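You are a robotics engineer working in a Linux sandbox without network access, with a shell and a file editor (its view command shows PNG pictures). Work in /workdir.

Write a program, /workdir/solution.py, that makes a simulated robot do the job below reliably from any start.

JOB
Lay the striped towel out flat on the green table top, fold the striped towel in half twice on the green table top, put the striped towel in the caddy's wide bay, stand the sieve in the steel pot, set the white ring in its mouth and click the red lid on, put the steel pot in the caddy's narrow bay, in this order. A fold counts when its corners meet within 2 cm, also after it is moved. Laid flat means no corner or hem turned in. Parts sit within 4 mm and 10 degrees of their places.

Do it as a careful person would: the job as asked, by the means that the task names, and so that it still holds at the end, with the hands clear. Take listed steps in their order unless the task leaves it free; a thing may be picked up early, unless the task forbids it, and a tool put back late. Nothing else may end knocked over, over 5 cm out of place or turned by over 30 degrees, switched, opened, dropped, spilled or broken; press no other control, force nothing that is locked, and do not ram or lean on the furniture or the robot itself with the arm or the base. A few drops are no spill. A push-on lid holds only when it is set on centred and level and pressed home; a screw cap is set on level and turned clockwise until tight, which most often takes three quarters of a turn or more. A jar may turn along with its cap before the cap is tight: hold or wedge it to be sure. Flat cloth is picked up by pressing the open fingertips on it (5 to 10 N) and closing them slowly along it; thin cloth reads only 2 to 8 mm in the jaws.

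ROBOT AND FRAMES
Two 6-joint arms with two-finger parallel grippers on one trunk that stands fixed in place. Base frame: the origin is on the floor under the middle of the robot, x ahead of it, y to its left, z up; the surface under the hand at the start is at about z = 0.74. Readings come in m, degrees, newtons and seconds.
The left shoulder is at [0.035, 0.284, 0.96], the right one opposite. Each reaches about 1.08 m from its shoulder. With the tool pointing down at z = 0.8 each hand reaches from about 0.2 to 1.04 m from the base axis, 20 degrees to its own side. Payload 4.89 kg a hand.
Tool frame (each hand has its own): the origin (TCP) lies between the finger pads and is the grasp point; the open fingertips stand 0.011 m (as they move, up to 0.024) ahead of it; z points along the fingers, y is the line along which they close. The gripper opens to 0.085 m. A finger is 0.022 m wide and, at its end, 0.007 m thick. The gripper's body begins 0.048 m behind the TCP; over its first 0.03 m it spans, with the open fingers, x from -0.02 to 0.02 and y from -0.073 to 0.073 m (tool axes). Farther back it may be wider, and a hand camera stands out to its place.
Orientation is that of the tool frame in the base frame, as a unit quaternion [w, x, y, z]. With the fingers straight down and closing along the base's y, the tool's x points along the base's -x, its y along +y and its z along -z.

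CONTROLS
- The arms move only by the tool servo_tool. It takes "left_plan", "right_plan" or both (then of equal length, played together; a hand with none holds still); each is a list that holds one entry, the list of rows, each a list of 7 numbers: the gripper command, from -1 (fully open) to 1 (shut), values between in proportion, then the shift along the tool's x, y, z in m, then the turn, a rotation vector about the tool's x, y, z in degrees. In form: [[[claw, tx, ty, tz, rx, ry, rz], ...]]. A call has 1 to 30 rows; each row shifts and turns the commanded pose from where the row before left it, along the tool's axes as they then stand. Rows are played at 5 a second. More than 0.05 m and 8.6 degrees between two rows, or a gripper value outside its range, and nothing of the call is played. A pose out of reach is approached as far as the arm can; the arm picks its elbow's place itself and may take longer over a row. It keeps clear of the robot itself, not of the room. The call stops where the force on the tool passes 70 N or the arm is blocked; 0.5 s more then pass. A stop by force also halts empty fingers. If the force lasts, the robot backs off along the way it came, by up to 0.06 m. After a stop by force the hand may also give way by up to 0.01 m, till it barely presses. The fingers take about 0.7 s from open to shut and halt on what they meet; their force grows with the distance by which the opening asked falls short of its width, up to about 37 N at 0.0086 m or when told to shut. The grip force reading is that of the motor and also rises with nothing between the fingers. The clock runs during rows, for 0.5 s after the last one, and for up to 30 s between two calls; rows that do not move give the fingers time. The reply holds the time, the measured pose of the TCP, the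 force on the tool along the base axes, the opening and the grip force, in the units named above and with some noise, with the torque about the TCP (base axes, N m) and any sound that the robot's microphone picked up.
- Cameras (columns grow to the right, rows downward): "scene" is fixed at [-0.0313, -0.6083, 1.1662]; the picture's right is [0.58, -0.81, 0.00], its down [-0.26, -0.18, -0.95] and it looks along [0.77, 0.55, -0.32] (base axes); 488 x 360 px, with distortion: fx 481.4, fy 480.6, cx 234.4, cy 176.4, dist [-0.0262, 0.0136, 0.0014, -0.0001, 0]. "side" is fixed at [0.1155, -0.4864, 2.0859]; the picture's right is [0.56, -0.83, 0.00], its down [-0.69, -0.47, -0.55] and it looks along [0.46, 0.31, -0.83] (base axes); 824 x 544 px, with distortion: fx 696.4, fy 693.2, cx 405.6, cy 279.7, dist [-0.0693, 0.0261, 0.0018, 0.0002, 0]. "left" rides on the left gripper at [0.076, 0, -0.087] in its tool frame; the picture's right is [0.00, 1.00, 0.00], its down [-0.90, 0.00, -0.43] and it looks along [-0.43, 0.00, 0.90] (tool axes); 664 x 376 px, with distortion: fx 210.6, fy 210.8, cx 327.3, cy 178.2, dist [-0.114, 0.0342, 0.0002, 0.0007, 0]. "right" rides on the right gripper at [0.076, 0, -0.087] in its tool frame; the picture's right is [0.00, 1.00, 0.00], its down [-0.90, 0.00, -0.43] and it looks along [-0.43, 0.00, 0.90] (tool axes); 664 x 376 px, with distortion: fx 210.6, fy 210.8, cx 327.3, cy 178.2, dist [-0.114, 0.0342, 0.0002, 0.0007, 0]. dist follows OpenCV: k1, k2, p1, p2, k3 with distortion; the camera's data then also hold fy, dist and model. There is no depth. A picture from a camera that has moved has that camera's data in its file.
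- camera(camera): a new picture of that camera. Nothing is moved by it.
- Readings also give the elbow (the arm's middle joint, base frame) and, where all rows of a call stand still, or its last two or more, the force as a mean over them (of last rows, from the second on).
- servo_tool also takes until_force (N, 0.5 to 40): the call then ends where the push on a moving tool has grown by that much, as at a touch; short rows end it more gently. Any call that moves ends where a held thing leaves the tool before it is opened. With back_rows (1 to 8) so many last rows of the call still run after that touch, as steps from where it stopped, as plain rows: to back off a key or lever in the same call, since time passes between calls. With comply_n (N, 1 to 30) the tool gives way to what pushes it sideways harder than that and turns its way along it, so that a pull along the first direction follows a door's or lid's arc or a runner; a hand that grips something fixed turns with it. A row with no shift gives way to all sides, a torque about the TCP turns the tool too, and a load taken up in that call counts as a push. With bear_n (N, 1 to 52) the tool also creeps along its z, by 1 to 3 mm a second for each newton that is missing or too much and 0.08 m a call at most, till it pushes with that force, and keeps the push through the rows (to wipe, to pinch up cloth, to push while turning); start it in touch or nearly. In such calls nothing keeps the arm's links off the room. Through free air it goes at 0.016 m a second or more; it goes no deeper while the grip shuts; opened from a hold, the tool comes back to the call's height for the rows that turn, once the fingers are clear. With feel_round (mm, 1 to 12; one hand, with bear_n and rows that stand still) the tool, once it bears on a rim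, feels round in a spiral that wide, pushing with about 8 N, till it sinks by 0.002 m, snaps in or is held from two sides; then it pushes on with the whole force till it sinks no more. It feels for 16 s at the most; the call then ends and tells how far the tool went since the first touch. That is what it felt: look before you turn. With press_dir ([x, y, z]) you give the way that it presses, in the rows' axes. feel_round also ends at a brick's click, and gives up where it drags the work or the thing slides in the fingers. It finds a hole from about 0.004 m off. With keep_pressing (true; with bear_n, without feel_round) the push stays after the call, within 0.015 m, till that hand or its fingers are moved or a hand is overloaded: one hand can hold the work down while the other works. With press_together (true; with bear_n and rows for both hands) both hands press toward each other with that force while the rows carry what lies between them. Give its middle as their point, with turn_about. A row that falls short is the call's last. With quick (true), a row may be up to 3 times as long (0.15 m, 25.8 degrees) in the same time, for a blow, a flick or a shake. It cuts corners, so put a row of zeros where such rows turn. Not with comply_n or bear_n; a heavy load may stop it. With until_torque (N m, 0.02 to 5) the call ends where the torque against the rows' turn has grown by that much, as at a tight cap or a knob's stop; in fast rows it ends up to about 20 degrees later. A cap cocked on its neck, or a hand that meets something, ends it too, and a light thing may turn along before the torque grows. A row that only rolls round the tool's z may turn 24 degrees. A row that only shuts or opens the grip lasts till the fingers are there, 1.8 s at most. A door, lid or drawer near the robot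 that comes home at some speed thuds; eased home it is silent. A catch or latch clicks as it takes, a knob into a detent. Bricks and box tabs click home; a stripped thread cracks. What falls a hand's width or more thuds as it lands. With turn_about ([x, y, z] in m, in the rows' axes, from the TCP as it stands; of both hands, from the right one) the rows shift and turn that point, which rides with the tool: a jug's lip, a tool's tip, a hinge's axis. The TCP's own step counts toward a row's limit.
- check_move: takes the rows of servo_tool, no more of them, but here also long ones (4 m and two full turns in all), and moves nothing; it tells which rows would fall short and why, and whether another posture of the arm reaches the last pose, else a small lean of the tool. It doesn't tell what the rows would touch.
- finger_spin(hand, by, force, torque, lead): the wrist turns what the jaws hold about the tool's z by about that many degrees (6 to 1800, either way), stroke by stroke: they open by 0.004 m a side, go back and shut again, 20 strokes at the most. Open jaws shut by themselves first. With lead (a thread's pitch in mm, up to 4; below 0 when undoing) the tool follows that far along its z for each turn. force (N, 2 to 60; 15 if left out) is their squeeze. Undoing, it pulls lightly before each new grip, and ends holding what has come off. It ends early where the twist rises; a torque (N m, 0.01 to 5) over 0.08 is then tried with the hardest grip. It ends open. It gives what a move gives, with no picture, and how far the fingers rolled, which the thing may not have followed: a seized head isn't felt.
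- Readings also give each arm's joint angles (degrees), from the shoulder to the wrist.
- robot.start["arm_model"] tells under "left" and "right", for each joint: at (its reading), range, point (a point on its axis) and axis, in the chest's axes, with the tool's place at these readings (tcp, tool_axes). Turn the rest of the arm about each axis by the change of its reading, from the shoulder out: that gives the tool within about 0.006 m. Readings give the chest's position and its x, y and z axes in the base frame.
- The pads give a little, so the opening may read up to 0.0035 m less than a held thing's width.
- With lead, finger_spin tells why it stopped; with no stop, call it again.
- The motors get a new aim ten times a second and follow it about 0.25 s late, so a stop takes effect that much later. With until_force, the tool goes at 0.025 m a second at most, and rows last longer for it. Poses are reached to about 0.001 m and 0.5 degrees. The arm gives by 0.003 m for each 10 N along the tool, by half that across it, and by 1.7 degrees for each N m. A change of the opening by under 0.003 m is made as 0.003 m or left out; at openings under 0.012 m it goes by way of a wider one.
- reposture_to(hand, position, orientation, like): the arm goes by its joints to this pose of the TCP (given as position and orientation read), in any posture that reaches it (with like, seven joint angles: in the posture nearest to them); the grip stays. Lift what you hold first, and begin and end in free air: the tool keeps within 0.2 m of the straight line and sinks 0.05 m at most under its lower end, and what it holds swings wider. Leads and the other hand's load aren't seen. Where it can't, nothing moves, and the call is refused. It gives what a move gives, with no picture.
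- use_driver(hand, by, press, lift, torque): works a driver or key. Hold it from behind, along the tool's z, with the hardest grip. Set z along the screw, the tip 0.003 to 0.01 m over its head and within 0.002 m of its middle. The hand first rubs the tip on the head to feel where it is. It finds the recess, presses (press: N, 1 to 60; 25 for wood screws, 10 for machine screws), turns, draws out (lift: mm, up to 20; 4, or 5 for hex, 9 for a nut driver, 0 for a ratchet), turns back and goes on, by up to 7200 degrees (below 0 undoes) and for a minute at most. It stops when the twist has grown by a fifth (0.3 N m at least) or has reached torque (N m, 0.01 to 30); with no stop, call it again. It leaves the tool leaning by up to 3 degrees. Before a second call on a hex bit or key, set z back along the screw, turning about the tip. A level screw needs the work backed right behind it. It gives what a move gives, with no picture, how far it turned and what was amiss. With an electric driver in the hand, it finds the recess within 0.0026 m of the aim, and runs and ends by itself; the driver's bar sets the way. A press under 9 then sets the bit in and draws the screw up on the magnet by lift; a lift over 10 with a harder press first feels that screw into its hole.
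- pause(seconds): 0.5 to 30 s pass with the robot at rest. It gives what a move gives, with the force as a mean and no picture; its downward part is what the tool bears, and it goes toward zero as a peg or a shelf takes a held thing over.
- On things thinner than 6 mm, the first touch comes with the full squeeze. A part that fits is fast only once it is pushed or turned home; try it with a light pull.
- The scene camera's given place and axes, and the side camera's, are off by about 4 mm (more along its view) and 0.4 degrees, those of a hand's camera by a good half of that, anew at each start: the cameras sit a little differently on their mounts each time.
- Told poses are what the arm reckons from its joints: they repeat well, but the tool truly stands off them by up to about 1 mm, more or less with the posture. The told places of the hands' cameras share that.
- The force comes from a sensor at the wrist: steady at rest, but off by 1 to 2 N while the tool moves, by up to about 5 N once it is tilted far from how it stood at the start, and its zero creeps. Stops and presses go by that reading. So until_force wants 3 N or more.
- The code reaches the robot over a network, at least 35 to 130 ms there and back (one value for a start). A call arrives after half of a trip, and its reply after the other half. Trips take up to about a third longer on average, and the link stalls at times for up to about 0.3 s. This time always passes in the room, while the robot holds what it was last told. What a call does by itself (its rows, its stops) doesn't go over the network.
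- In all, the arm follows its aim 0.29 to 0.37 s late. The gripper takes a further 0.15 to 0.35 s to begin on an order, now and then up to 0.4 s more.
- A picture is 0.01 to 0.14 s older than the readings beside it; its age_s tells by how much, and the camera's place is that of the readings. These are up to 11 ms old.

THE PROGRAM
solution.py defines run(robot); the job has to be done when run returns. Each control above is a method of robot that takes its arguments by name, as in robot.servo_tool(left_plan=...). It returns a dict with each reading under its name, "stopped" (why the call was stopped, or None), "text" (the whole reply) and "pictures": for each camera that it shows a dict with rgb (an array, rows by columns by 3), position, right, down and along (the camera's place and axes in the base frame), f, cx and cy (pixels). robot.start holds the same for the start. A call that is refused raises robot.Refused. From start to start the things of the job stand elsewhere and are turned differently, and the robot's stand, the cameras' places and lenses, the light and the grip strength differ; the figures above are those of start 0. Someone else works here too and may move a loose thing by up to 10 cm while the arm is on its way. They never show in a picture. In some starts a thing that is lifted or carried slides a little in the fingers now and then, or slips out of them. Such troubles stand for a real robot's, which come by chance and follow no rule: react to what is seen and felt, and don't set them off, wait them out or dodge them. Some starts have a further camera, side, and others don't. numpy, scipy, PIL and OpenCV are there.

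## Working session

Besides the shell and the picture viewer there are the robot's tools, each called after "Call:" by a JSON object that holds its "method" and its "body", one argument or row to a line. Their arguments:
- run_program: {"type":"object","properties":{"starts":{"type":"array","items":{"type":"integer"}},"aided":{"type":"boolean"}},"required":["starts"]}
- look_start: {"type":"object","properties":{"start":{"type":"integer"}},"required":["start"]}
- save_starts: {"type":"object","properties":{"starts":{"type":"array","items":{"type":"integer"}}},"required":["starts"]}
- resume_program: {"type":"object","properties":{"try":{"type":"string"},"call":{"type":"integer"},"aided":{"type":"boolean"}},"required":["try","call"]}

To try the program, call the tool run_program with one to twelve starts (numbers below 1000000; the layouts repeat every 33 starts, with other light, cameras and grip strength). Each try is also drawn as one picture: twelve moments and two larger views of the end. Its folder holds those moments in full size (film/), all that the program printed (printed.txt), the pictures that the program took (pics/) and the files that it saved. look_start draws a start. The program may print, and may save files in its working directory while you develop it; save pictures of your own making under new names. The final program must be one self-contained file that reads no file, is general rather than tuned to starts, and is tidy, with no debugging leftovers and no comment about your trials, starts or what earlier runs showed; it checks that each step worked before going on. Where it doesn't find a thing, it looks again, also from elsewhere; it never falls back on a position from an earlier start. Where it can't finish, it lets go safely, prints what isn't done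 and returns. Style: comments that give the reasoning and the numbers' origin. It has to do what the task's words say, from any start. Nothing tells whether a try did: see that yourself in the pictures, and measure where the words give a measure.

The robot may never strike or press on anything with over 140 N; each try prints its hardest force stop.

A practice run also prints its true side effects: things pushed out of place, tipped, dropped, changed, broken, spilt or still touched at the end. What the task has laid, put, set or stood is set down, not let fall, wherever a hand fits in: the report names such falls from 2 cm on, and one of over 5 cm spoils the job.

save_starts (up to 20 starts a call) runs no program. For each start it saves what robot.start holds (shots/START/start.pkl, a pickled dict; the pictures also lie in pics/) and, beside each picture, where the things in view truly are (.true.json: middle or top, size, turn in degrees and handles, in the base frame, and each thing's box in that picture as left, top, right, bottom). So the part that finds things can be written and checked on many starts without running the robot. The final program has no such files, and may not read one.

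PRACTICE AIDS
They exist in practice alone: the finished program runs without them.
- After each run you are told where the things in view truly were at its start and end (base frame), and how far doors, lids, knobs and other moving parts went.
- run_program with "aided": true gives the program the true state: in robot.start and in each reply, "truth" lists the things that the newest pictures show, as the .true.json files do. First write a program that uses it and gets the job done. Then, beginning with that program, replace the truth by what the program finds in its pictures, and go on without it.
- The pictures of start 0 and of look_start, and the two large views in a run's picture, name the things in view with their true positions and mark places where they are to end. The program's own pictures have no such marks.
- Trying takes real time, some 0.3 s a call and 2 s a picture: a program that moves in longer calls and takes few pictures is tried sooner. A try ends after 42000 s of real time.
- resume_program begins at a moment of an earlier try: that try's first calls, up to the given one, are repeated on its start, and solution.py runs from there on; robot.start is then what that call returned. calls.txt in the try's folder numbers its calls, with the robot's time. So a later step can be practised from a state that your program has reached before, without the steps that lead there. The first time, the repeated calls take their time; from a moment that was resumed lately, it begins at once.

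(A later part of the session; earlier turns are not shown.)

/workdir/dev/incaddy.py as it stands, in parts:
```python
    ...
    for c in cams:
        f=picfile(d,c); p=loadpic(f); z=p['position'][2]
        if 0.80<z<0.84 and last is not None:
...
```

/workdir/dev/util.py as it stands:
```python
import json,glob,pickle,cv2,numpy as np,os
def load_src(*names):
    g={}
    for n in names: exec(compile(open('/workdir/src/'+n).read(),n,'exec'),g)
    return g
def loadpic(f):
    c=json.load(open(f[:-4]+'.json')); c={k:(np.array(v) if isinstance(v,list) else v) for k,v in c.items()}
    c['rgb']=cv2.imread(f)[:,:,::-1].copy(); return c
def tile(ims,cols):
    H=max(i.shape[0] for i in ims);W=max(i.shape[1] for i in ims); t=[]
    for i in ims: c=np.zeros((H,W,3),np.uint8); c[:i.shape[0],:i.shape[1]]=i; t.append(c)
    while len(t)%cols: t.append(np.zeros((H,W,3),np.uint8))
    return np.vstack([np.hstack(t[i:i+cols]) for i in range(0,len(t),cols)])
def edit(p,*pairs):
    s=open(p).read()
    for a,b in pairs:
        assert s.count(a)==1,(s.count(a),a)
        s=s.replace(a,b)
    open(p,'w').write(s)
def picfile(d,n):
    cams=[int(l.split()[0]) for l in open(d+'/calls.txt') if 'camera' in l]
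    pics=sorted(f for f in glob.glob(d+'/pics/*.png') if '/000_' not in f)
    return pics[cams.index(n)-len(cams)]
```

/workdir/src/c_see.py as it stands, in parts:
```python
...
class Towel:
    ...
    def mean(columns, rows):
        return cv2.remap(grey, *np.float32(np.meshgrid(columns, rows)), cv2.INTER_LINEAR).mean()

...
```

View /workdir/dev/m.png

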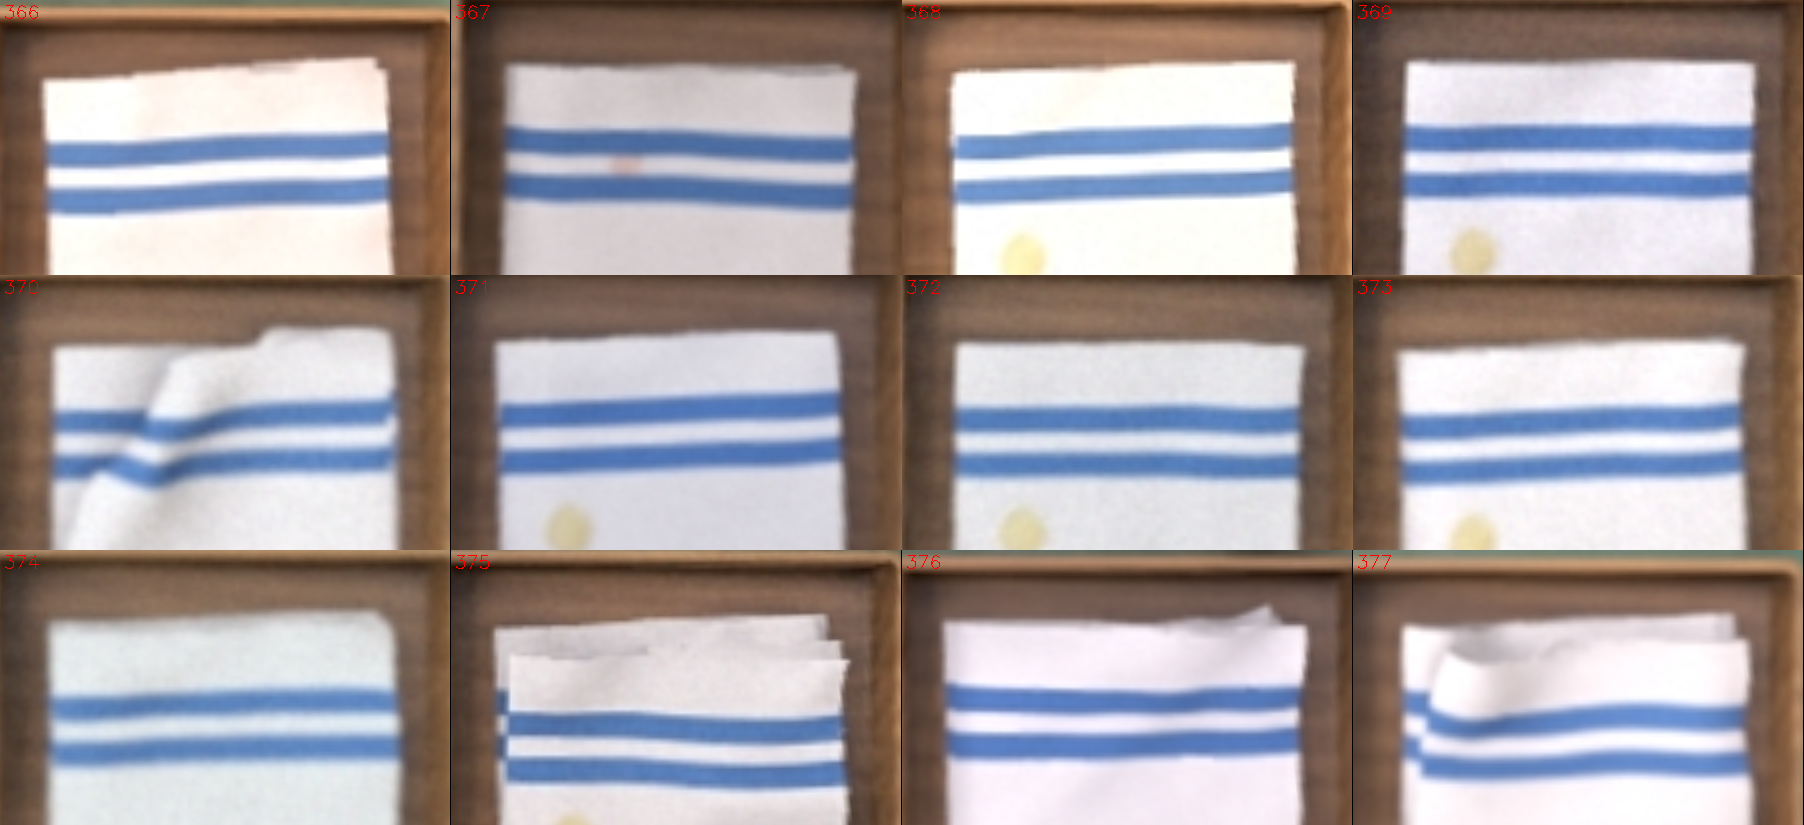

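```bash
cd /workdir && cat > dev/f1stat.py <<'E'
import sys,glob,re,ast,numpy as np
rows=[]
for run in sys.argv[1:]:
  for d in sorted(glob.glob(f'runs/{run}_start*')):
    C=None;near=None
    for l in open(d+'/log.txt'):
        m=re.match(r'\s+TRUE (\[\[.*?\]\])',l)
        if m: C=np.array(ast.literal_eval(m[1]))
        w=l.split()
        if w and w[0]=='FLAT': near=C[:,0].argsort()[:2]
        if w and w[0]=='FOLD1' and near is not None:
            out=[]
            for top in sorted(near,key=lambda i:-C[i,1]):
                e=(C[top]-C[top^1])*1000; s=1 if C[top,1]>C[:,1].mean() else -1
                out+=[e[0],e[1]*s,e[2]]
            if np.abs(out).max()<30: rows.append(out); print(d[5:],np.round(out))
r=np.array(rows); print('left: along out dz, right: along out dz'); print(r.mean(0).round(1)); print(r.std(0).round(1))
E
python3 dev/f1stat.py 052; python3 dev/f1stat.py 049 | tail -2; python3 dev/stage.py 052 | tail -4
python3 - <<'E'
import sys; sys.path.insert(0,'/workdir/dev')
from util import *
ims=[]
for s in (374,375,377,369,376,372):
    d=f'runs/053_start{s}'
    for l in open(d+'/calls.txt'):
        if 'camera' in l:
            p=loadpic(picfile(d,int(l.split()[0])))
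            if 0.80<p['position'][2]<0.84:
                im=cv2.resize(p['rgb'][110:230,260:520,::-1],None,fx=2.5,fy=2.5,interpolation=cv2.INTER_CUBIC)[::-1,::-1].copy(); cv2.putText(im,f'{s} {l.split()[0]}',(3,18),0,0.6,(0,0,255),1); ims.append(im)
cv2.imwrite('dev/m.png',tile(ims,3))
E
```

```text
052_start354 [-1.  1.  6. -3. -5.  6.]
052_start355 [-2.  2.  4. -2. -5.  8.]
052_start356 [ 1. -3. 13.  6. -2.  3.]
052_start357 [-3. -4.  1.  1. -2.  1.]
052_start357 [-7. -4.  0.  0.  3.  2.]
052_start358 [-4. -2.  2.  2. -1.  1.]
052_start359 [-2. -3.  4. -3.  1.  3.]
052_start360 [-2. -1.  6. -5. -2.  6.]
052_start361 [-4. -7.  3.  1. -2.  1.]
052_start362 [-4. -3.  7. -4.  1.  1.]
052_start363 [-4.  1.  8. -1. -4.  5.]
052_start364 [ 1.  0.  8. -3. -4. 10.]
052_start365 [-1. -1.  6. -1. -2.  4.]
left: along out dz, right: along out dz
[-2.5 -1.8  5.2 -0.9 -1.8  3.9]
[2.1 2.4 3.3 2.8 2.3 2.8]
[-0.3 -2.6  5.  -1.8 -3.9  3.1]
[4.9 4.1 4.6 5.8 4.3 2.7]
mean [-1.  -1.5  7.4  9.5  4.3 -0.8 -1.2  7.1  9.6  4.3 -1.7 -2.5  6.9 10.6
  5.2]
sd   [3.1 2.6 3.6 2.9 1.7 3.4 2.7 3.5 2.9 1.7 3.4 2.7 3.5 2.3 2.1]
change along in stow -0.9 1.0 turn 0.2 0.5
```

View /workdir/dev/m.png

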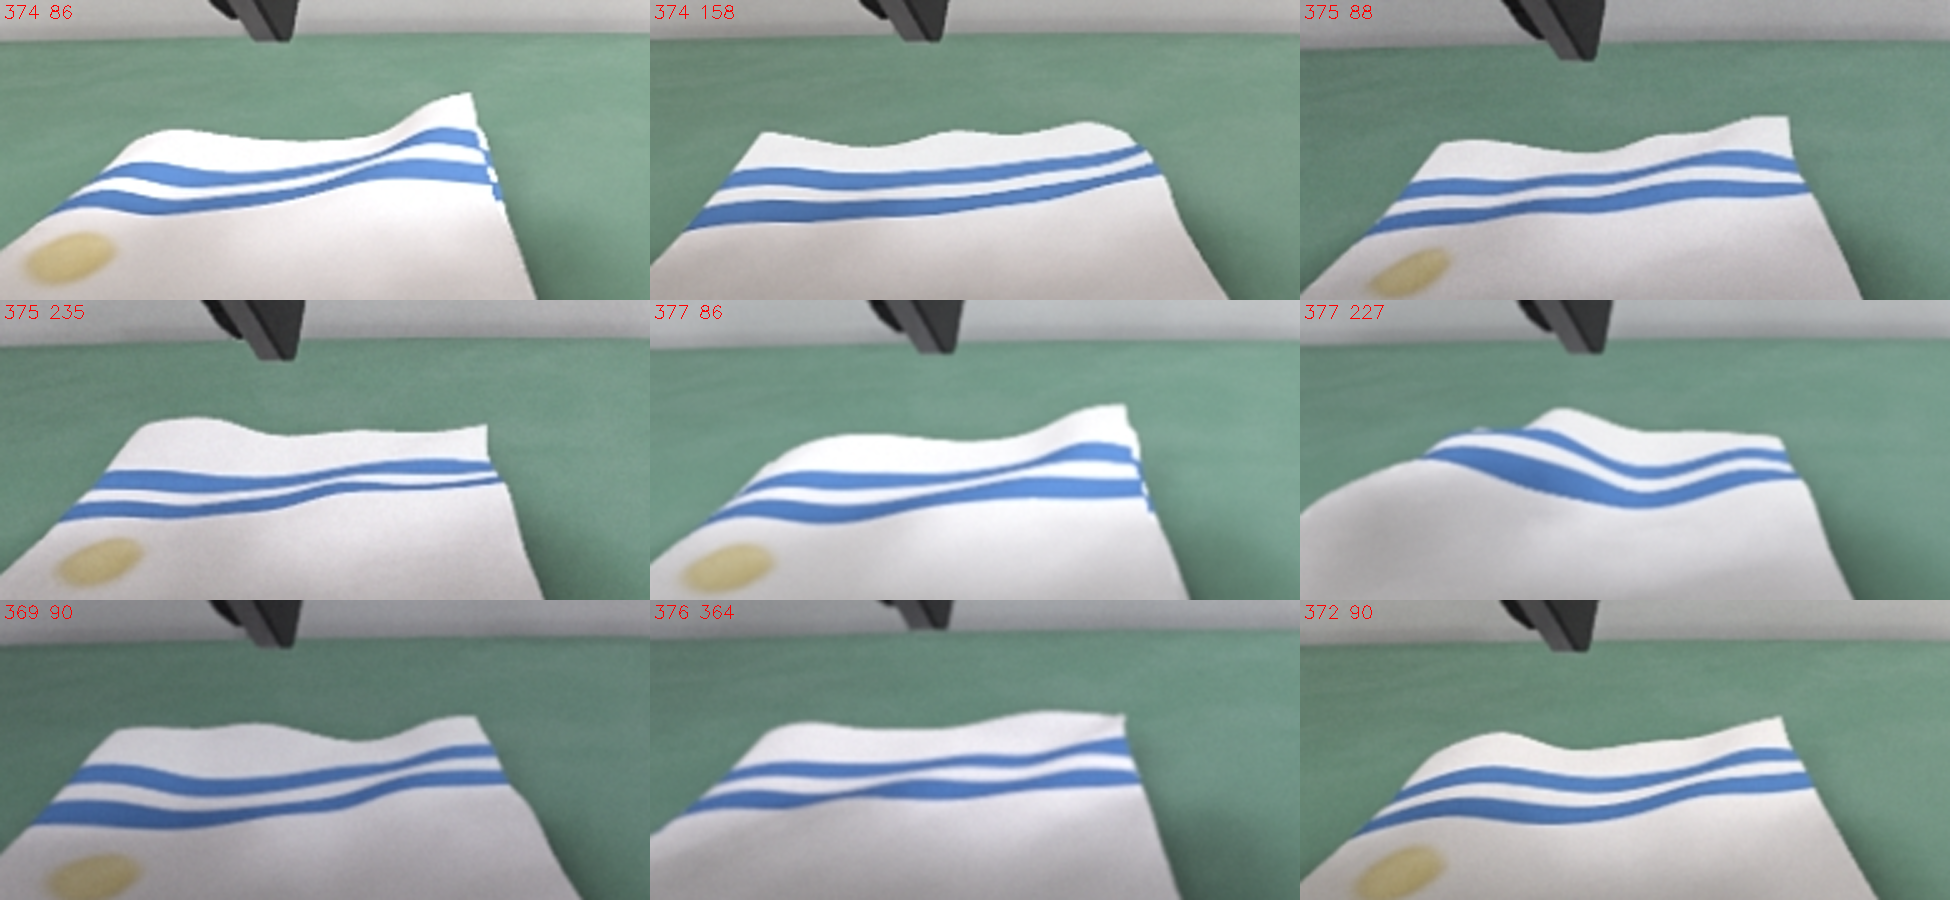

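```bash
cd /workdir && grep -l "^fetch" runs/*/log.txt; for f in $(grep -l "^fetch" runs/*/log.txt | tail -4); do echo == $f; n=$(grep -n "^fetch" $f | head -1 | cut -d: -f1); sed -n "$((n-2)),$((n+26))p" $f | cut -c1-200; done | head -120; python3 dev/incaddy.py 038; ls dev/*.py | tr '\n' ' '; cat dev/r3.py
```

```text
runs/025_start200/log.txt
runs/025_start211/log.txt
runs/025_start215/log.txt
runs/025_start217/log.txt
runs/025_start218/log.txt
runs/025_start219/log.txt
== runs/025_start215/log.txt
[129] t=228.0 +1.9 3 rows {'quick': True} | r [0.92, -0.2108, 0.8624] e=[2.0, 3.2, 0.6] F=[0.6, -0.3, 0.1] w=0.0439
[130] t=232.9 +4.9 3 rows {'until_force': 3} | r [0.9203, -0.2105, 0.7707] e=[2.3, 3.5, 13.9] F=[0.1, -0.6, 2.2] w=0.0439 !! stopped in row 3 (right hand): the force on the tool changed by as much as 
fetch [0.918, -0.214] 0.0089
[131] t=234.3 +1.4 3 rows  | r [0.9178, -0.2143, 0.7755] e=[-0.2, -0.3, -0.2] F=[1.2, -0.6, 0.6] w=0.0439
[132] t=237.5 +3.2 10 rows {'bear_n': 7} | r [0.9231, -0.2345, 0.7728] e=[-0.0, 0.9, 1.1] F=[0.5, 1.9, 6.6] w=0.005
[133] t=240.3 +2.8 10 rows  | r [0.9224, -0.2345, 1.2171] e=[-0.7, 0.0, -2.9] F=[1.9, 1.3, -1.7] w=0.005
[134] t=243.1 +2.8 2 rows {'quick': True} | l [0.5977, 0.4203, 1.0204] e=[-2.3, 0.3, 0.4] F=[-0.3, 0.6, 0.5] w=0.0851
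[135] t=248.2 +5.1 21 rows  | r [0.7461, 0.2387, 0.8988] e=[-0.7, -1.3, -3.8] F=[1.5, 0.6, 0.1] w=0.005
[136] t=250.0 +1.8 4 rows  | r [0.7413, 0.237, 0.8011] e=[-0.7, -1.9, -4.3] F=[1.6, 0.1, -0.5] w=0.005
[137] t=252.8 +2.8 8 rows  | r [0.7413, 0.2376, 0.8517] e=[-0.7, -1.3, -3.7] F=[1.5, 0.0, -1.4] w=0.0221
[138] t=255.3 +2.5 8 rows {'quick': True} | l [0.7747, 0.1446, 1.0501] e=[-2.3, -0.4, 0.1] F=[0.3, 0.0, 0.3] w=0.0851 | r [0.6188, -0.2506, 1.0176] e=[-1.2, -0.6, -2.4] F=[1.0, 0.0, -0.4] w=0.0851
[139] cam left
   TRUE [[0.659, 0.277, 0.741], [0.69, 0.217, 0.741], [0.763, 0.21, 0.743], [0.751, 0.206, 0.742]] open 0.27 top 0.801 d01,23,03,12,02,13 [68, 13, 116, 73, 124, 62]
shape? 1 [0.2004, 0.2228, 0.2279, 0.2849] 0.1131 inf
   cand [0.6832, 0.1781] 1.0 0.2322 0.5938 0.0 0.3172
   cand [0.8174, 0.1] 1.0 0.158 0.4375 0.0 0.2235
   cand [0.6609, 0.2761] 1.0 0.2558 0.7188 0.0 0.321
hang [0.6832, 0.1781] 1.0
[140] t=258.0 +2.7 7 rows {'quick': True} | l [0.6883, 0.1996, 0.8322] e=[-1.6, 0.5, 0.4] F=[-0.3, -0.1, 0.9] w=0.0436
[141] t=259.4 +1.4 3 rows  | l [0.6885, 0.1994, 0.7673] e=[-1.4, 0.3, 0.5] F=[-0.1, 0.2, 1.5] w=0.0436
[142] t=263.1 +3.7 10 rows {'bear_n': 7} | l [0.668, 0.2065, 0.7671] e=[-0.9, 0.8, 4.3] F=[1.5, -0.2, 7.6] w=0.0059
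[143] t=269.9 +6.8 30 rows  | l [0.7428, -0.0019, 1.2499] e=[-4.0, -411.9, 347.3] F=[-0.3, 0.7, -0.4] w=0.0033
[144] t=273.9 +4.0 16 rows  | l [0.7443, 0.4097, 0.9014] e=[-2.5, -0.3, -1.2] F=[-0.1, -0.1, 0.5] w=0.0033
[145] t=276.0 +2.1 5 rows {'quick': True} | r [0.772, 0.0663, 0.9971] e=[-1.0, -1.1, -2.9] F=[0.2, -0.5, 1.0] w=0.0851
[146] cam right
   TRUE [[0.778, 0.404, 0.824], [0.785, 0.365, 0.823], [0.753, 0.107, 0.746], [0.747, 0.105, 0.744]] open 0.31 top 0.893 d01,23,03,12,02,13 [40, 7, 311, 271, 308, 274]
trail [([0.75, 0.104], 0.75), ([0.748, 0.104], 0.0)] on_hem 0 (np.float64(108.54593703501422), 0)
[147] t=278.5 +2.5 7 rows {'quick': True} | r [0.7417, 0.1234, 0.8283] e=[-1.3, -1.5, -3.5] F=[1.1, -0.2, 1.2] w=0.0436
[148] t=279.9 +1.4 3 rows  | r [0.7425, 0.1229, 0.7649] e=[-0.5, -2.0, -1.9] F=[0.0, -0.9, 2.9] w=0.0439
== runs/025_start217/log.txt
[160] t=309.7 +2.3 3 rows {'quick': True} | r [0.9563, -0.2199, 0.8613] e=[-0.8, -0.8, -1.1] F=[0.0, -0.1, -0.5] w=0.0444
[161] t=314.4 +4.7 3 rows {'until_force': 3} | r [0.9601, -0.2187, 0.7696] e=[-0.4, -0.4, 12.1] F=[-0.1, 0.5, 1.4] w=0.0444 !! stopped in row 3 (right hand): the force on the tool changed by as much a
fetch [0.962, -0.218] 0.0071
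[162] t=315.7 +1.3 3 rows  | r [0.9603, -0.218, 0.7743] e=[-0.2, 0.3, -0.3] F=[0.1, 0.4, -0.1] w=0.0444
[163] t=318.8 +3.1 10 rows {'bear_n': 7} | r [0.9663, -0.2388, 0.7714] e=[1.0, 1.0, 0.8] F=[-0.4, 3.2, 7.1] w=0.0036
[164] t=321.9 +3.1 11 rows  | r [0.9639, -0.2386, 1.2174] e=[-2.6, 0.2, -2.6] F=[-0.4, 0.3, -0.2] w=0.0036
[165] t=324.8 +2.9 2 rows {'quick': True} | l [0.5996, 0.4215, 1.0176] e=[-0.4, 1.5, -2.4] F=[0.3, -0.1, 0.0] w=0.0852
[166] t=329.7 +4.9 21 rows  | r [0.7923, 0.2395, 0.898] e=[-2.2, -0.5, -4.6] F=[-0.5, -0.6, 0.6] w=0.0036
[167] t=331.3 +1.6 4 rows  | r [0.7839, 0.2369, 0.8015] e=[-2.0, -1.2, -4.6] F=[0.4, 0.6, 0.6] w=0.0036
[168] t=334.0 +2.7 8 rows  | r [0.7844, 0.2373, 0.8518] e=[-1.5, -0.8, -4.3] F=[0.1, 0.2, -0.7] w=0.0224
[169] t=336.5 +2.5 8 rows {'quick': True} | l [0.8268, 0.1425, 1.0497] e=[-0.2, 1.5, -0.3] F=[0.0, 0.0, 0.2] w=0.0852 | r [0.6183, -0.2507, 1.0153] e=[-1.7, -0.7, -4.7] F=[0.2, 0.6, -0.3] w=0.0852
[170] cam left
   TRUE [[0.807, 0.103, 0.747], [0.829, 0.195, 0.741], [0.712, 0.226, 0.741], [0.735, 0.219, 0.741]] open 0.28 top 0.799 d01,23,03,12,02,13 [95, 24, 137, 121, 156, 97]
shape? 1 [0.1762, 0.1948, 0.1994, 0.2404] 0.0573 inf
   cand [0.9216, 0.11] 0.83 0.1945 0.5938 0.0 0.4815
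   cand [0.7288, 0.1805] 0.75 0.2208 0.5938 0.0 0.2396
   cand [0.8093, 0.1047] 0.59 0.2273 0.625 0.0 0.477
   cand [0.704, 0.24] 0.5 0.2293 0.6562 0.0 0.1952
hang [0.9216, 0.11] 0.8333
[171] t=338.4 +1.9 4 rows {'quick': True} | l [0.9077, 0.1282, 0.8314] e=[-0.1, 1.1, -0.4] F=[0.4, -0.5, 0.4] w=0.044
[172] t=339.8 +1.4 3 rows  | l [0.9081, 0.1281, 0.7673] e=[0.3, 1.0, 0.5] F=[0.6, -0.1, 0.6] w=0.044
[173] t=342.9 +3.1 10 rows {'bear_n': 7} | l [0.8924, 0.1138, 0.7673] e=[1.7, 0.5, 4.5] F=[1.6, 1.3, 7.6] w=0.006
[174] t=350.5 +7.6 30 rows  | l [0.7917, 0.1437, 1.1325] e=[-2.8, -262.3, 229.9] F=[0.6, 0.2, -0.2] w=0.002
[175] t=353.0 +2.5 9 rows  | l [0.7922, 0.4058, 0.8985] e=[-2.3, -0.2, -4.1] F=[0.5, -0.3, 0.0] w=0.002
[176] t=354.8 +1.8 5 rows {'quick': True} | r [0.8035, 0.0539, 0.9944] e=[-1.9, 0.1, -4.6] F=[0.1, 0.3, 0.1] w=0.0852
[177] cam right
   TRUE [[0.835, 0.378, 0.802], [0.808, 0.302, 0.756], [0.81, 0.148, 0.741], [0.841, 0.12, 0.764]] open 0.22 top 0.882 d01,23,03,12,02,13 [93, 48, 261, 155, 239, 185]
trail [([0.846, 0.124], 0.0)] on_hem 0 (np.float64(-85.84761022059774), -36)
[178] t=357.2 +2.4 7 rows {'quick': True} | r [0.8394, 0.1023, 0.8204] e=[-2.4, -0.4, -4.1] F=[-1.1, -1.4, 2.6] w=0.0444
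== runs/025_start218/log.txt
[106] t=197.9 +2.1 4 rows {'quick': True} | r [0.9299, -0.2097, 0.8587] e=[1.9, 2.3, -3.1] F=[0.0, -0.9, 1.1] w=0.0447
[107] t=202.6 +4.7 3 rows {'until_force': 3} | r [0.9298, -0.2106, 0.7707] e=[1.8, 1.4, 13.9] F=[-0.4, -0.6, 1.9] w=0.0447 !! stopped in row 3 (right hand): the force on the tool changed by as much as
fetch [0.928, -0.212] 0.0089
[108] t=204.1 +1.5 3 rows  | r [0.9282, -0.2114, 0.7753] e=[0.2, 0.6, -0.4] F=[0.3, -0.2, 0.9] w=0.0447
[109] t=207.3 +3.2 10 rows {'bear_n': 7} | r [0.9338, -0.2317, 0.7724] e=[0.7, 1.7, 0.7] F=[-0.4, 2.1, 6.5] w=0.0047
[110] t=210.2 +2.9 10 rows  | r [0.9337, -0.2328, 1.2176] e=[-0.1, -1.1, -2.4] F=[0.4, 0.3, 0.1] w=0.0047
[111] t=212.9 +2.7 2 rows {'quick': True} | l [0.5997, 0.4206, 1.0184] e=[-0.3, 0.6, -1.6] F=[-0.0, 0.2, 0.1] w=0.0848
[112] t=217.9 +5.0 21 rows  | r [0.7469, 0.2394, 0.9011] e=[0.1, -0.6, -1.5] F=[0.5, 0.2, 0.8] w=0.0047
[113] t=219.6 +1.7 4 rows  | r [0.7413, 0.2381, 0.8037] e=[-0.7, -0.8, -1.7] F=[0.3, 0.2, 0.9] w=0.0047
[114] t=222.4 +2.8 8 rows  | r [0.7413, 0.2383, 0.8538] e=[-0.7, -0.6, -1.6] F=[0.4, 0.4, 0.0] w=0.0221
[115] t=225.2 +2.8 8 rows {'quick': True} | l [0.7715, 0.1343, 1.0484] e=[-1.5, -0.7, -1.6] F=[-0.3, 0.2, -0.1] w=0.0848 | r [0.6186, -0.2507, 1.018] e=[-1.4, -0.7, -2.0] F=[-0.1, -0.2, 0.6] w=0.0853
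[116] cam left
   TRUE [[0.652, 0.242, 0.741], [0.672, 0.222, 0.741], [0.73, 0.203, 0.744], [0.739, 0.222, 0.741]] open 0.26 top 0.805 d01,23,03,12,02,13 [28, 21, 89, 61, 87, 67]
shape? 1 [0.1506, 0.2169, 0.2377, 0.2389] 0.1171 0.0065
   cand [0.6774, 0.168] 0.92 0.225 0.5938 0.0 0.3251
   cand [0.8305, 0.124] 0.75 0.157 0.4375 0.0 0.2697
   cand [0.638, 0.252] 0.73 0.2424 0.7188 0.0 0.3168
hang [0.6774, 0.168] 0.9167
[117] t=227.8 +2.6 7 rows {'quick': True} | l [0.6806, 0.1902, 0.8298] e=[-0.9, 0.6, -2.0] F=[-0.1, 0.4, 0.2] w=0.0447
[118] t=229.3 +1.5 3 rows  | l [0.6805, 0.1902, 0.7654] e=[-1.0, 0.6, -1.4] F=[0.0, 0.3, 0.2] w=0.0447
[119] t=232.6 +3.3 10 rows {'bear_n': 7} | l [0.6605, 0.1939, 0.7655] e=[0.6, 0.2, 2.7] F=[1.7, 0.2, 6.9] w=0.0039
[120] t=239.4 +6.8 30 rows  | l [0.7431, -0.0199, 1.261] e=[-3.7, -419.9, 358.4] F=[-0.3, 1.6, 0.3] w=0.0039
[121] t=243.3 +3.9 15 rows  | l [0.7459, 0.4001, 0.9008] e=[-0.9, 0.1, -1.8] F=[0.6, 0.4, -0.5] w=0.0039
[122] t=245.3 +2.0 5 rows {'quick': True} | r [0.7759, 0.0592, 0.9977] e=[-0.9, -0.8, -2.3] F=[0.1, -0.2, 0.5] w=0.0848
[123] cam right
   TRUE [[0.788, 0.39, 0.822], [0.763, 0.422, 0.789], [0.695, 0.089, 0.745], [0.697, 0.095, 0.743]] open 0.32 top 0.903 d01,23,03,12,02,13 [52, 7, 319, 343, 324, 337]
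trail [([0.822, 0.144], 1.0), ([0.699, 0.09], 1.0), ([0.698, 0.09], 0.0)] on_hem 1 (np.float64(157.1862678585338), -24)
[124] t=248.4 +3.1 10 rows {'quick': True} | r [0.7741, 0.1625, 0.8279] e=[-1.1, -0.9, -2.2] F=[-0.4, 0.2, 0.3] w=0.0439
[125] t=249.9 +1.5 3 rows  | r [0.793, 0.1546, 0.7676] e=[-1.0, -0.9, -1.8] F=[0.1, 0.5, 0.6] w=0.0439
== runs/025_start219/log.txt
[139] t=242.9 +2.1 3 rows {'quick': True} | r [0.912, -0.2052, 0.8603] e=[-0.0, 0.8, -1.5] F=[-0.1, -0.6, 0.2] w=0.0445
[140] t=247.5 +4.6 3 rows {'until_force': 3} | r [0.9124, -0.2052, 0.7721] e=[0.4, 0.8, 15.3] F=[-0.4, 0.3, 1.9] w=0.0445 !! stopped in row 3 (right hand): the force on the tool changed by as much as 
fetch [0.912, -0.206] 0.0103
[141] t=248.8 +1.3 3 rows  | r [0.9118, -0.2057, 0.7773] e=[-0.2, 0.3, 0.2] F=[-0.2, 0.5, 0.3] w=0.0445
[142] t=251.8 +3.0 10 rows {'bear_n': 7} | r [0.9176, -0.226, 0.7733] e=[0.2, 1.3, 0.2] F=[-1.0, 2.4, 7.1] w=0.0025
[143] t=254.5 +2.7 10 rows  | r [0.9184, -0.2265, 1.2184] e=[0.8, -0.5, -1.6] F=[-0.6, 0.3, -0.3] w=0.0025
[144] t=257.0 +2.5 2 rows {'quick': True} | l [0.5967, 0.4202, 1.0186] e=[-3.3, 0.2, -1.4] F=[0.3, -0.2, -0.6] w=0.0853
[145] t=261.9 +4.9 21 rows  | r [0.7424, 0.2391, 0.9011] e=[-1.1, -0.9, -1.5] F=[-0.7, -0.2, 0.6] w=0.0025
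[146] t=263.4 +1.5 4 rows  | r [0.738, 0.2371, 0.8036] e=[-1.2, -1.6, -1.8] F=[-0.6, 0.5, 0.6] w=0.0025
[147] t=266.0 +2.6 8 rows  | r [0.7386, 0.2377, 0.8537] e=[-0.6, -1.0, -1.7] F=[-0.6, 0.9, -0.8] w=0.0225
[148] t=268.7 +2.7 8 rows {'quick': True} | l [0.7733, 0.1516, 1.0506] e=[-3.7, 0.6, 0.6] F=[0.4, -0.3, -0.5] w=0.0853 | r [0.6202, -0.2509, 1.0195] e=[0.2, -0.9, -0.5] F=[-0.1, 0.4, 0.0] w=0.0853
[149] cam left
   TRUE [[0.682, 0.257, 0.741], [0.693, 0.174, 0.741], [0.698, 0.137, 0.741], [0.783, 0.166, 0.741]] open 0.24 top 0.801 d01,23,03,12,02,13 [84, 90, 136, 37, 121, 90]
shape? 1 [0.1192, 0.1426, 0.1981, 0.2432] 0.028 0.0661
hang [0.686, 0.266] 0.3056
[150] t=270.7 +2.0 5 rows {'quick': True} | l [0.696, 0.247, 0.8324] e=[-2.0, -0.5, 0.6] F=[0.0, 0.1, 0.2] w=0.0435
[151] t=271.9 +1.2 3 rows  | l [0.6962, 0.2462, 0.7667] e=[-1.8, -1.3, -0.1] F=[-0.1, -0.6, 1.2] w=0.0435
[152] t=275.6 +3.7 10 rows {'bear_n': 7} | l [0.6786, 0.2342, 0.7663] e=[-0.9, -1.4, 3.5] F=[1.4, 0.7, 7.3] w=0.0045
[153] t=282.2 +6.6 29 rows  | l [0.7423, 0.4178, 0.8997] e=[-1.2, 1.8, -2.9] F=[0.1, 0.1, 0.2] w=0.0035
[154] t=284.1 +1.9 5 rows {'quick': True} | r [0.7696, 0.0725, 0.9985] e=[-0.2, -0.9, -1.5] F=[-0.3, -0.6, 0.2] w=0.0853
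[155] cam right
   TRUE [[0.742, 0.435, 0.875], [0.68, 0.338, 0.748], [0.712, 0.167, 0.741], [0.79, 0.23, 0.741]] open 0.26 top 0.899 d01,23,03,12,02,13 [171, 100, 250, 174, 301, 154]
trail [([0.744, 0.08], 0.0)] on_hem 0 (np.float64(78.38050423799542), 0)
[156] t=286.1 +2.0 6 rows {'quick': True} | r [0.7473, 0.1007, 0.8304] e=[-1.1, -0.8, -1.4] F=[0.0, -0.4, -0.1] w=0.0445
[157] t=287.4 +1.3 3 rows  | r [0.7472, 0.1003, 0.7658] e=[-1.2, -1.2, -1.0] F=[0.0, 0.1, 0.9] w=0.0445
[158] t=290.5 +3.1 10 rows {'bear_n': 7} | r [0.7268, 0.1051, 0.7664] e=[-0.1, -0.9, 3.6] F=[1.7, -0.4, 5.8] w=0.0032
[159] t=292.9 +2.4 9 rows  | l [0.7012, 0.3086, 1.0608] e=[-2.3, 2.3, -2.9] F=[1.4, 0.3, -0.6] w=0.0035 | r [0.7043, -0.0043, 1.0609] e=[0.8, 0.0, -2.8] F=[0.0, 0.1, 0.2] w=0.0032
[160] t=295.5 +2.6 2 rows {'until_force': 3} | l [0.7009, 0.3471, 1.0607] e=[-2.6, -28.9, -3.0] F=[0.1, -2.4, 0.1] w=0.0035 | r [0.7033, -0.0422, 1.0619] e=[-0.2, 31.8, -1.8] F=[0.0, 1.5, 0.1] w=0.003
span 0.3842 1.95
342 [87 139x206 m3 r3.9] h10.9 [95 138x205 m3 r2.7] [111C 134x201 m3 r1.2]
343 [2 140x233 m56 r28.3] [89 139x208 m6 r1.9] h6.6 [97 139x210 m5 r0.9] [113C 136x209 m6 r3.0]
344 [87 141x211 m3 r5.3] h9.5 [95 140x209 m4 r4.7] [111C 136x203 m7 r3.9]
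345 [85 141x210 m7 r4.1] h9.9 [93 141x209 m5 r4.6] [109C 137x206 m4 r4.8]
346 [101 141x209 m5 r4.4] h8.5 [109 140x210 m3 r2.7] [125C 137x206 m4 r2.7]
347 [115 140x211 m4 r6.5] h9.5 [123 140x209 m4 r4.9] [139C 135x203 m4 r2.9]
348 [87 141x209 m6 r4.1] h7.9 [95 141x209 m3 r2.8] [111C 135x202 m4 r3.6]
349 [89 140x209 m4 r3.6] h10.0 [97 140x209 m3 r2.6] [115C 137x206 m4 r3.0]
350 [2 131x235 m39 r-15.9] [85 142x211 m5 r2.9] h9.2 [93 140x210 m4 r3.0] [109C 136x205 m3 r7.0]
351 [86 138x205 m4 r4.2] h12.8 [94 137x206 m4 r5.0] [110C 135x204 m7 r4.5]
352 [96 138x206 m12 r3.9] h9.7 [104 137x205 m3 r2.9] [120C 138x206 m3 r6.9]
353 [118 140x207 m4 r3.5] h9.1 [126 139x207 m3 r5.3] [142C 137x204 m5 r5.4]
dev/base0.py dev/base1.py dev/bay.py dev/build.py dev/c_see_049.py dev/calib.py dev/calib2.py dev/chk.py dev/corn.py dev/crop.py dev/d_towel_019.py dev/d_towel_020.py dev/d_towel_023.py dev/d_towel_024.py dev/d_towel_025.py dev/d_towel_026.py dev/d_towel_027.py dev/d_towel_033.py dev/d_towel_037.py dev/d_towel_045.py dev/d_towel_049.py dev/dbg_trials_026.py dev/dog.py dev/e1.py dev/e2.py dev/e3.py dev/e4.py dev/e5.py dev/e6.py dev/e7.py dev/e_parts_see_038.py dev/endz.py dev/f1.py dev/f1b.py dev/f1stat.py dev/f2.py dev/f2b.py dev/f_parts_038.py dev/fake.py dev/fake2.py dev/final_038.py dev/final_053.py dev/fingers.py dev/fingers2.py dev/flat2.py dev/flatstat.py dev/flaws.py dev/flawstat.py dev/grabs.py dev/hangs.py dev/hems.py dev/hstat.py dev/inbay.py dev/incaddy.py dev/ir.py dev/kin.py dev/lane.py dev/lastlay.py dev/lowview.py dev/mont.py dev/offs.py dev/offs2.py dev/old_d_towel.py dev/p1.py dev/p2.py dev/p5.py dev/p6.py dev/pick.py dev/pick2.py dev/pick3.py dev/r1.py dev/r2.py dev/r3.py dev/scooppics.py dev/scoopw.py dev/seq.py dev/stage.py dev/story.py dev/t1.py dev/t2.py dev/t3.py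 dev/t4.py dev/tip.py dev/track.py dev/track2.py dev/trials.py dev/unc.py dev/util.py dev/x1.py dev/x2.py def run(robot):
    VAR.update(variant())
    arms = Arms(robot)
    pot = PotJob(arms)
    job = TowelJob(arms, pot.find_caddy)
    job.front, job.right, job.left, *m = VAR['s']
    job.middle = np.array(m)
    towel = job.look(job.middle)
    log('FLAT')
    towel = job.fold(towel, [Hold("left", -1, VAR['inset']), Hold("right", 1, VAR['inset'])], 1)
    log('FOLD1')
    if VAR.get('two') and towel.shaped(2):
        towel = job.turn_strip(towel)
        log('TURNED')
        towel = job.fold(towel, [Hold("left", 1, 0.04)], 2, beyond=0.002)
        log('FOLD2')
        job.corner_height(towel)
```

```bash
cd /workdir && for r in 037 049 052; do echo $r $(python3 dev/incaddy.py $r | grep -o "h[0-9.]*" | tr '\n' ' '); done; cat > dev/stack.py <<'E'
"""true corner heights (mm over the table) by stage, in the final stack order bottom..top"""
import sys,glob,re,ast,numpy as np
for run in sys.argv[1:]:
  rows=[]
  for d in sorted(glob.glob(f'runs/{run}_start*')):
    C=None;st={}
    try: L=open(d+'/log.txt')
    except: continue
    for l in L:
        m=re.match(r'\s+TRUE (\[\[.*?\]\])',l)
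        if m: C=np.array(ast.literal_eval(m[1]))
        w=l.split()
        if w and w[0] in('FLAT','FOLD1','TURNED','FOLD2') and C is not None:
            if w[0]=='FLAT': st={}
            st[w[0]]=C
            if w[0]=='FOLD2' and len(st)==4 and np.ptp(C,axis=0).max()<0.05:
                F=st['FLAT']; c=F.mean(0)
                idx=lambda far,left:[i for i in range(4) if (F[i,0]>c[0])==far and (F[i,1]>c[1])==left][0]
                o=[idx(True,True),idx(False,True),idx(False,False),idx(True,False)]
                r=np.hstack([(st[k][o,2]-0.74)*1000 for k in('FLAT','FOLD1','TURNED','FOLD2')]); rows.append(r)
                print(d[5:],' | '.join(' '.join(f'{x:3.0f}' for x in r[i:i+4]) for i in range(0,16,4)))
  print('mean',np.mean(rows,0).round(1))
E
python3 dev/stack.py 033 037 049 052; python3 dev/story.py 049 328;  python3 dev/story.py 037 333
```

```text
037 h10.9 h0.0 h1.1 h14.8 h8.0 h13.3 h17.2 h13.1 h12.8 h13.1 h10.3 h1.7 h6.9 h22.9 h10.1 h10.1 h9.7 h8.7 h10.7 h8.8 h9.6 h13.9 h4.0 h7.2 h0.0 h9.9 h0.0 h14.5 h15.0 h0.0 h13.4 h13.4 h7.0 h0.0 h9.3 h9.7 h0.0 h7.6 h2.2 h14.6 h0.0 h16.8 h14.3 h15.0 h10.0 h0.0 h13.8 h13.9 h14.5 h14.7 h14.7 h8.8 h0.0
049 h11.2 h0.0 h10.3 h0.0 h12.2 h0.0 h11.0 h0.0 h8.4 h0.0 h14.9 h0.6 h6.8 h19.8 h0.1 h12.2 h0.0 h16.6 h0.0 h7.3 h4.4 h9.2 h0.0 h12.5 h0.0
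052 h8.1 h0.0 h14.8 h0.0 h13.4 h0.0 h11.7 h0.0 h12.4 h1.1 h8.0 h1.0 h11.6 h0.0 h8.1 h0.0 h11.5 h1.8 h12.0 h0.0 h14.4 h0.0 h6.6 h0.0
033_start313   1   9   2   1 |   1   3   5   1 |   1   3   5   1 |   1   3   4   9
033_start314   5   1   1   4 |   4   8   6   3 |   4   8   6   3 |   1   2   4   5
033_start320   1   1   1   4 |   1  11  10   4 |   1  12  10   5 |   1   1   7   9
033_start321   2   1   1   7 |   1  19  10   3 |   1  18  11   4 |   1   7   8  12
033_start322   1   1   1   1 |   1  17   9   1 |   1  17   9   1 |   1   3   3  19
033_start323   2   1   1   5 |   2   4   4   3 |   2   4   4   3 |   1   3   3   5
033_start324   1   1   1   5 |   1   3   9   5 |   1   3   9   4 |   1   2   3   3
033_start325   6  10   8   8 |   7   9   5   5 |   6   8   6   5 |   1   5   6   6
033_start326   3   1   1   3 |   3   9   2   1 |   3   8   2   1 |   3   4   6   7
033_start328   4   1  14   2 |   1  11   3   1 |   1  13   3   1 |   1  12  17  19
033_start329   1  12   1   1 |   1   2   8   1 |   1   2   7   1 |   1   3   3   8
mean [2.5 3.5 2.9 3.7 2.1 8.7 6.5 2.5 2.  8.7 6.5 2.6 1.2 4.1 5.8 9.3]
037_start330   6  13  13   7 |   3   4   2   1 |   2   3   2   1 |   1   3  11  11
037_start331   3   2   1   3 |   1   7   9   1 |   1   7   9   1 |   1   7   8  16
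037_start331   3   1   4  10 |   4   5   8   5 |   3   5   7   4 |   3   4   4  12
037_start332   2   1   5   9 |   3   5   3   1 |   3   6   3   1 |   1   3   5   7
037_start332  14   4   7   1 |   8  11   3   1 |   8  11   3   1 |   1   5  10  11
037_start333  15   1   3  10 |   4  19   8   7 |   3  19   5   4 |   3  19  22  24
037_start333   4   1   1   5 |   4  21   9   1 |   4  21  10   1 |   4   4   5  15
037_start334   4   1   3   1 |   2   6   3   1 |   2   5   3   1 |   1   2   6   7
037_start335   4   1   1   7 |   3   4  11   3 |   3   4  10   5 |   1   3   4  10
037_start336   8   1   1   1 |   7  10  11   1 |   7   9  11   1 |   4   7   7  14
037_start336  10   1   5  10 |   7  14   6   4 |   6  13   4   2 |   5   6   7   8
037_start336  14   4   4   1 |   7   8   4   1 |   7   7   4   1 |   2   3   7  12
037_start337   2   3   1   6 |   2   4   2   1 |   2   4   3   2 |   1   3   4   6
037_start338   5   2   1   5 |   2   9   6   5 |   1  11   8   5 |   1   8   7   8
037_start339   2   3   1   4 |   2   7  10   1 |   2   6   9   1 |   2   5  11  19
037_start339   3   8   2   2 |   4   5   2   1 |   4   4   2   1 |   2   4  11  12
037_start340   5   6   1   3 |   3   5   9   1 |   4   6   9   1 |   1   3   6  14
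037_start341   4   3   1   2 |   1   4   9   1 |   1   4  10   1 |   1   2   4   8
mean [ 6.   3.1  3.1  4.8  3.7  8.2  6.4  2.1  3.5  8.1  6.2  1.9  1.9  5.1
  7.7 11.9]
049_start200   1   1   3   4 |   1   5   5   4 |   1   5   5   4 |   1   1   9   8
049_start215   1   4   1   1 |   1   8   6   1 |   1   7   6   1 |   1   6   5   7
049_start217   4   1   9  21 |   5  23   7   6 |   5  23   7   5 |   4   7   8   9
049_start277   4   1   3   3 |   1   4   2   1 |   1   4   2   1 |   1   4   5   7
049_start282   4   3   8   6 |   2   4   3   1 |   2   4   3   1 |   1   3  10  10
049_start283   7   1   3  16 |   6   7   8   7 |   6   6   7   6 |   5   5   6   8
049_start322   2   8   1   2 |   1   3   8   1 |   1   3   8   1 |   1   3  14  19
049_start328   2   1  12   3 |   1   8   2   2 |   1   7   2   2 |   1   6   8   7
049_start331   1   1   5   5 |   1   3   6   3 |   1   3   7   3 |   1   2  10  18
049_start333   3   1   1   1 |   1   3   3   1 |   1   3   3   1 |   1   3   4   5
049_start336   1   1   1   1 |   2   5  10   1 |   2   5   9   3 |   1   3   4   4
049_start340   2   2   1   4 |   2  11   9   4 |   2   9   9   4 |   2   6   8  10
mean [2.7 2.1 4.  5.6 2.  7.  5.8 2.7 2.  6.6 5.7 2.7 1.7 4.1 7.6 9.3]
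052_start354   1   1   1   4 |   1   7  10   4 |   1   6   9   4 |   1   3   4   6
052_start355   1   1   1   7 |   1   5  11   3 |   1   5  11   2 |   1   4   5   9
052_start356   2   2   1   3 |   2  15   4   1 |   3  15   4   1 |   3   7  11  13
052_start357   6  12   1  15 |   4   4  13  11 |   3   4  14  11 |   1   3   1   4
052_start358   3  10  10   2 |   1   3   2   1 |   1   3   2   1 |   1   3  13  14
052_start359   3   3   2   5 |   1   5   6   3 |   1   5   4   2 |   1   3   8   7
052_start360   2   1   4   5 |   1   7  10   4 |   1   7  10   4 |   1   4   5   7
052_start361   7   1   1   8 |   5   8   7   6 |   5   8   6   5 |   1   3   4   5
052_start362   6   1  15   7 |   5  12   2   1 |   4  12   1   1 |   4   7  13   9
052_start363   2   1   1   8 |   2  10  12   7 |   2  10  12   5 |   2   7   5   7
052_start364   2   1   1   2 |   1   9  12   2 |   1   9  12   2 |   1   9  10  16
052_start365   3   1   1   3 |   3   9   8   4 |   4  10   7   3 |   3   5   5   7
mean [3.2 2.9 3.3 5.8 2.3 7.8 8.1 3.9 2.3 7.8 7.7 3.4 1.7 4.8 7.  8.7]
328 H BLOCK f e 
     FLAT[41]@77 e F1[65][8, 26] T e FOLD2[89](27) TURNED2[97](28) e STOWED[118](25)True BLOCK BLOCK BLOCK BLOCK BLOCK DONE@323
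333 H REACH H BLOCK p BLOCK p BLOCK f e 
     FLAT[69]@143 e F1[93][5, 22] T e FOLD2[119](23) H BLOCK p BLOCK p BLOCK f p f e f e 
     FLAT[212]@399 e F1[237][3, 26] T e e FOLD2[280](86) H H BLOCK H BLOCK p BLOCK f e p BLOCK f e f e 
     FLAT[409]@771 e F1[433][10, 27] T e FOLD2[459](23) TURNED2[467](22) e STOWED[488](22)True BLOCK BLOCK BLOCK BLOCK DONE@997
```

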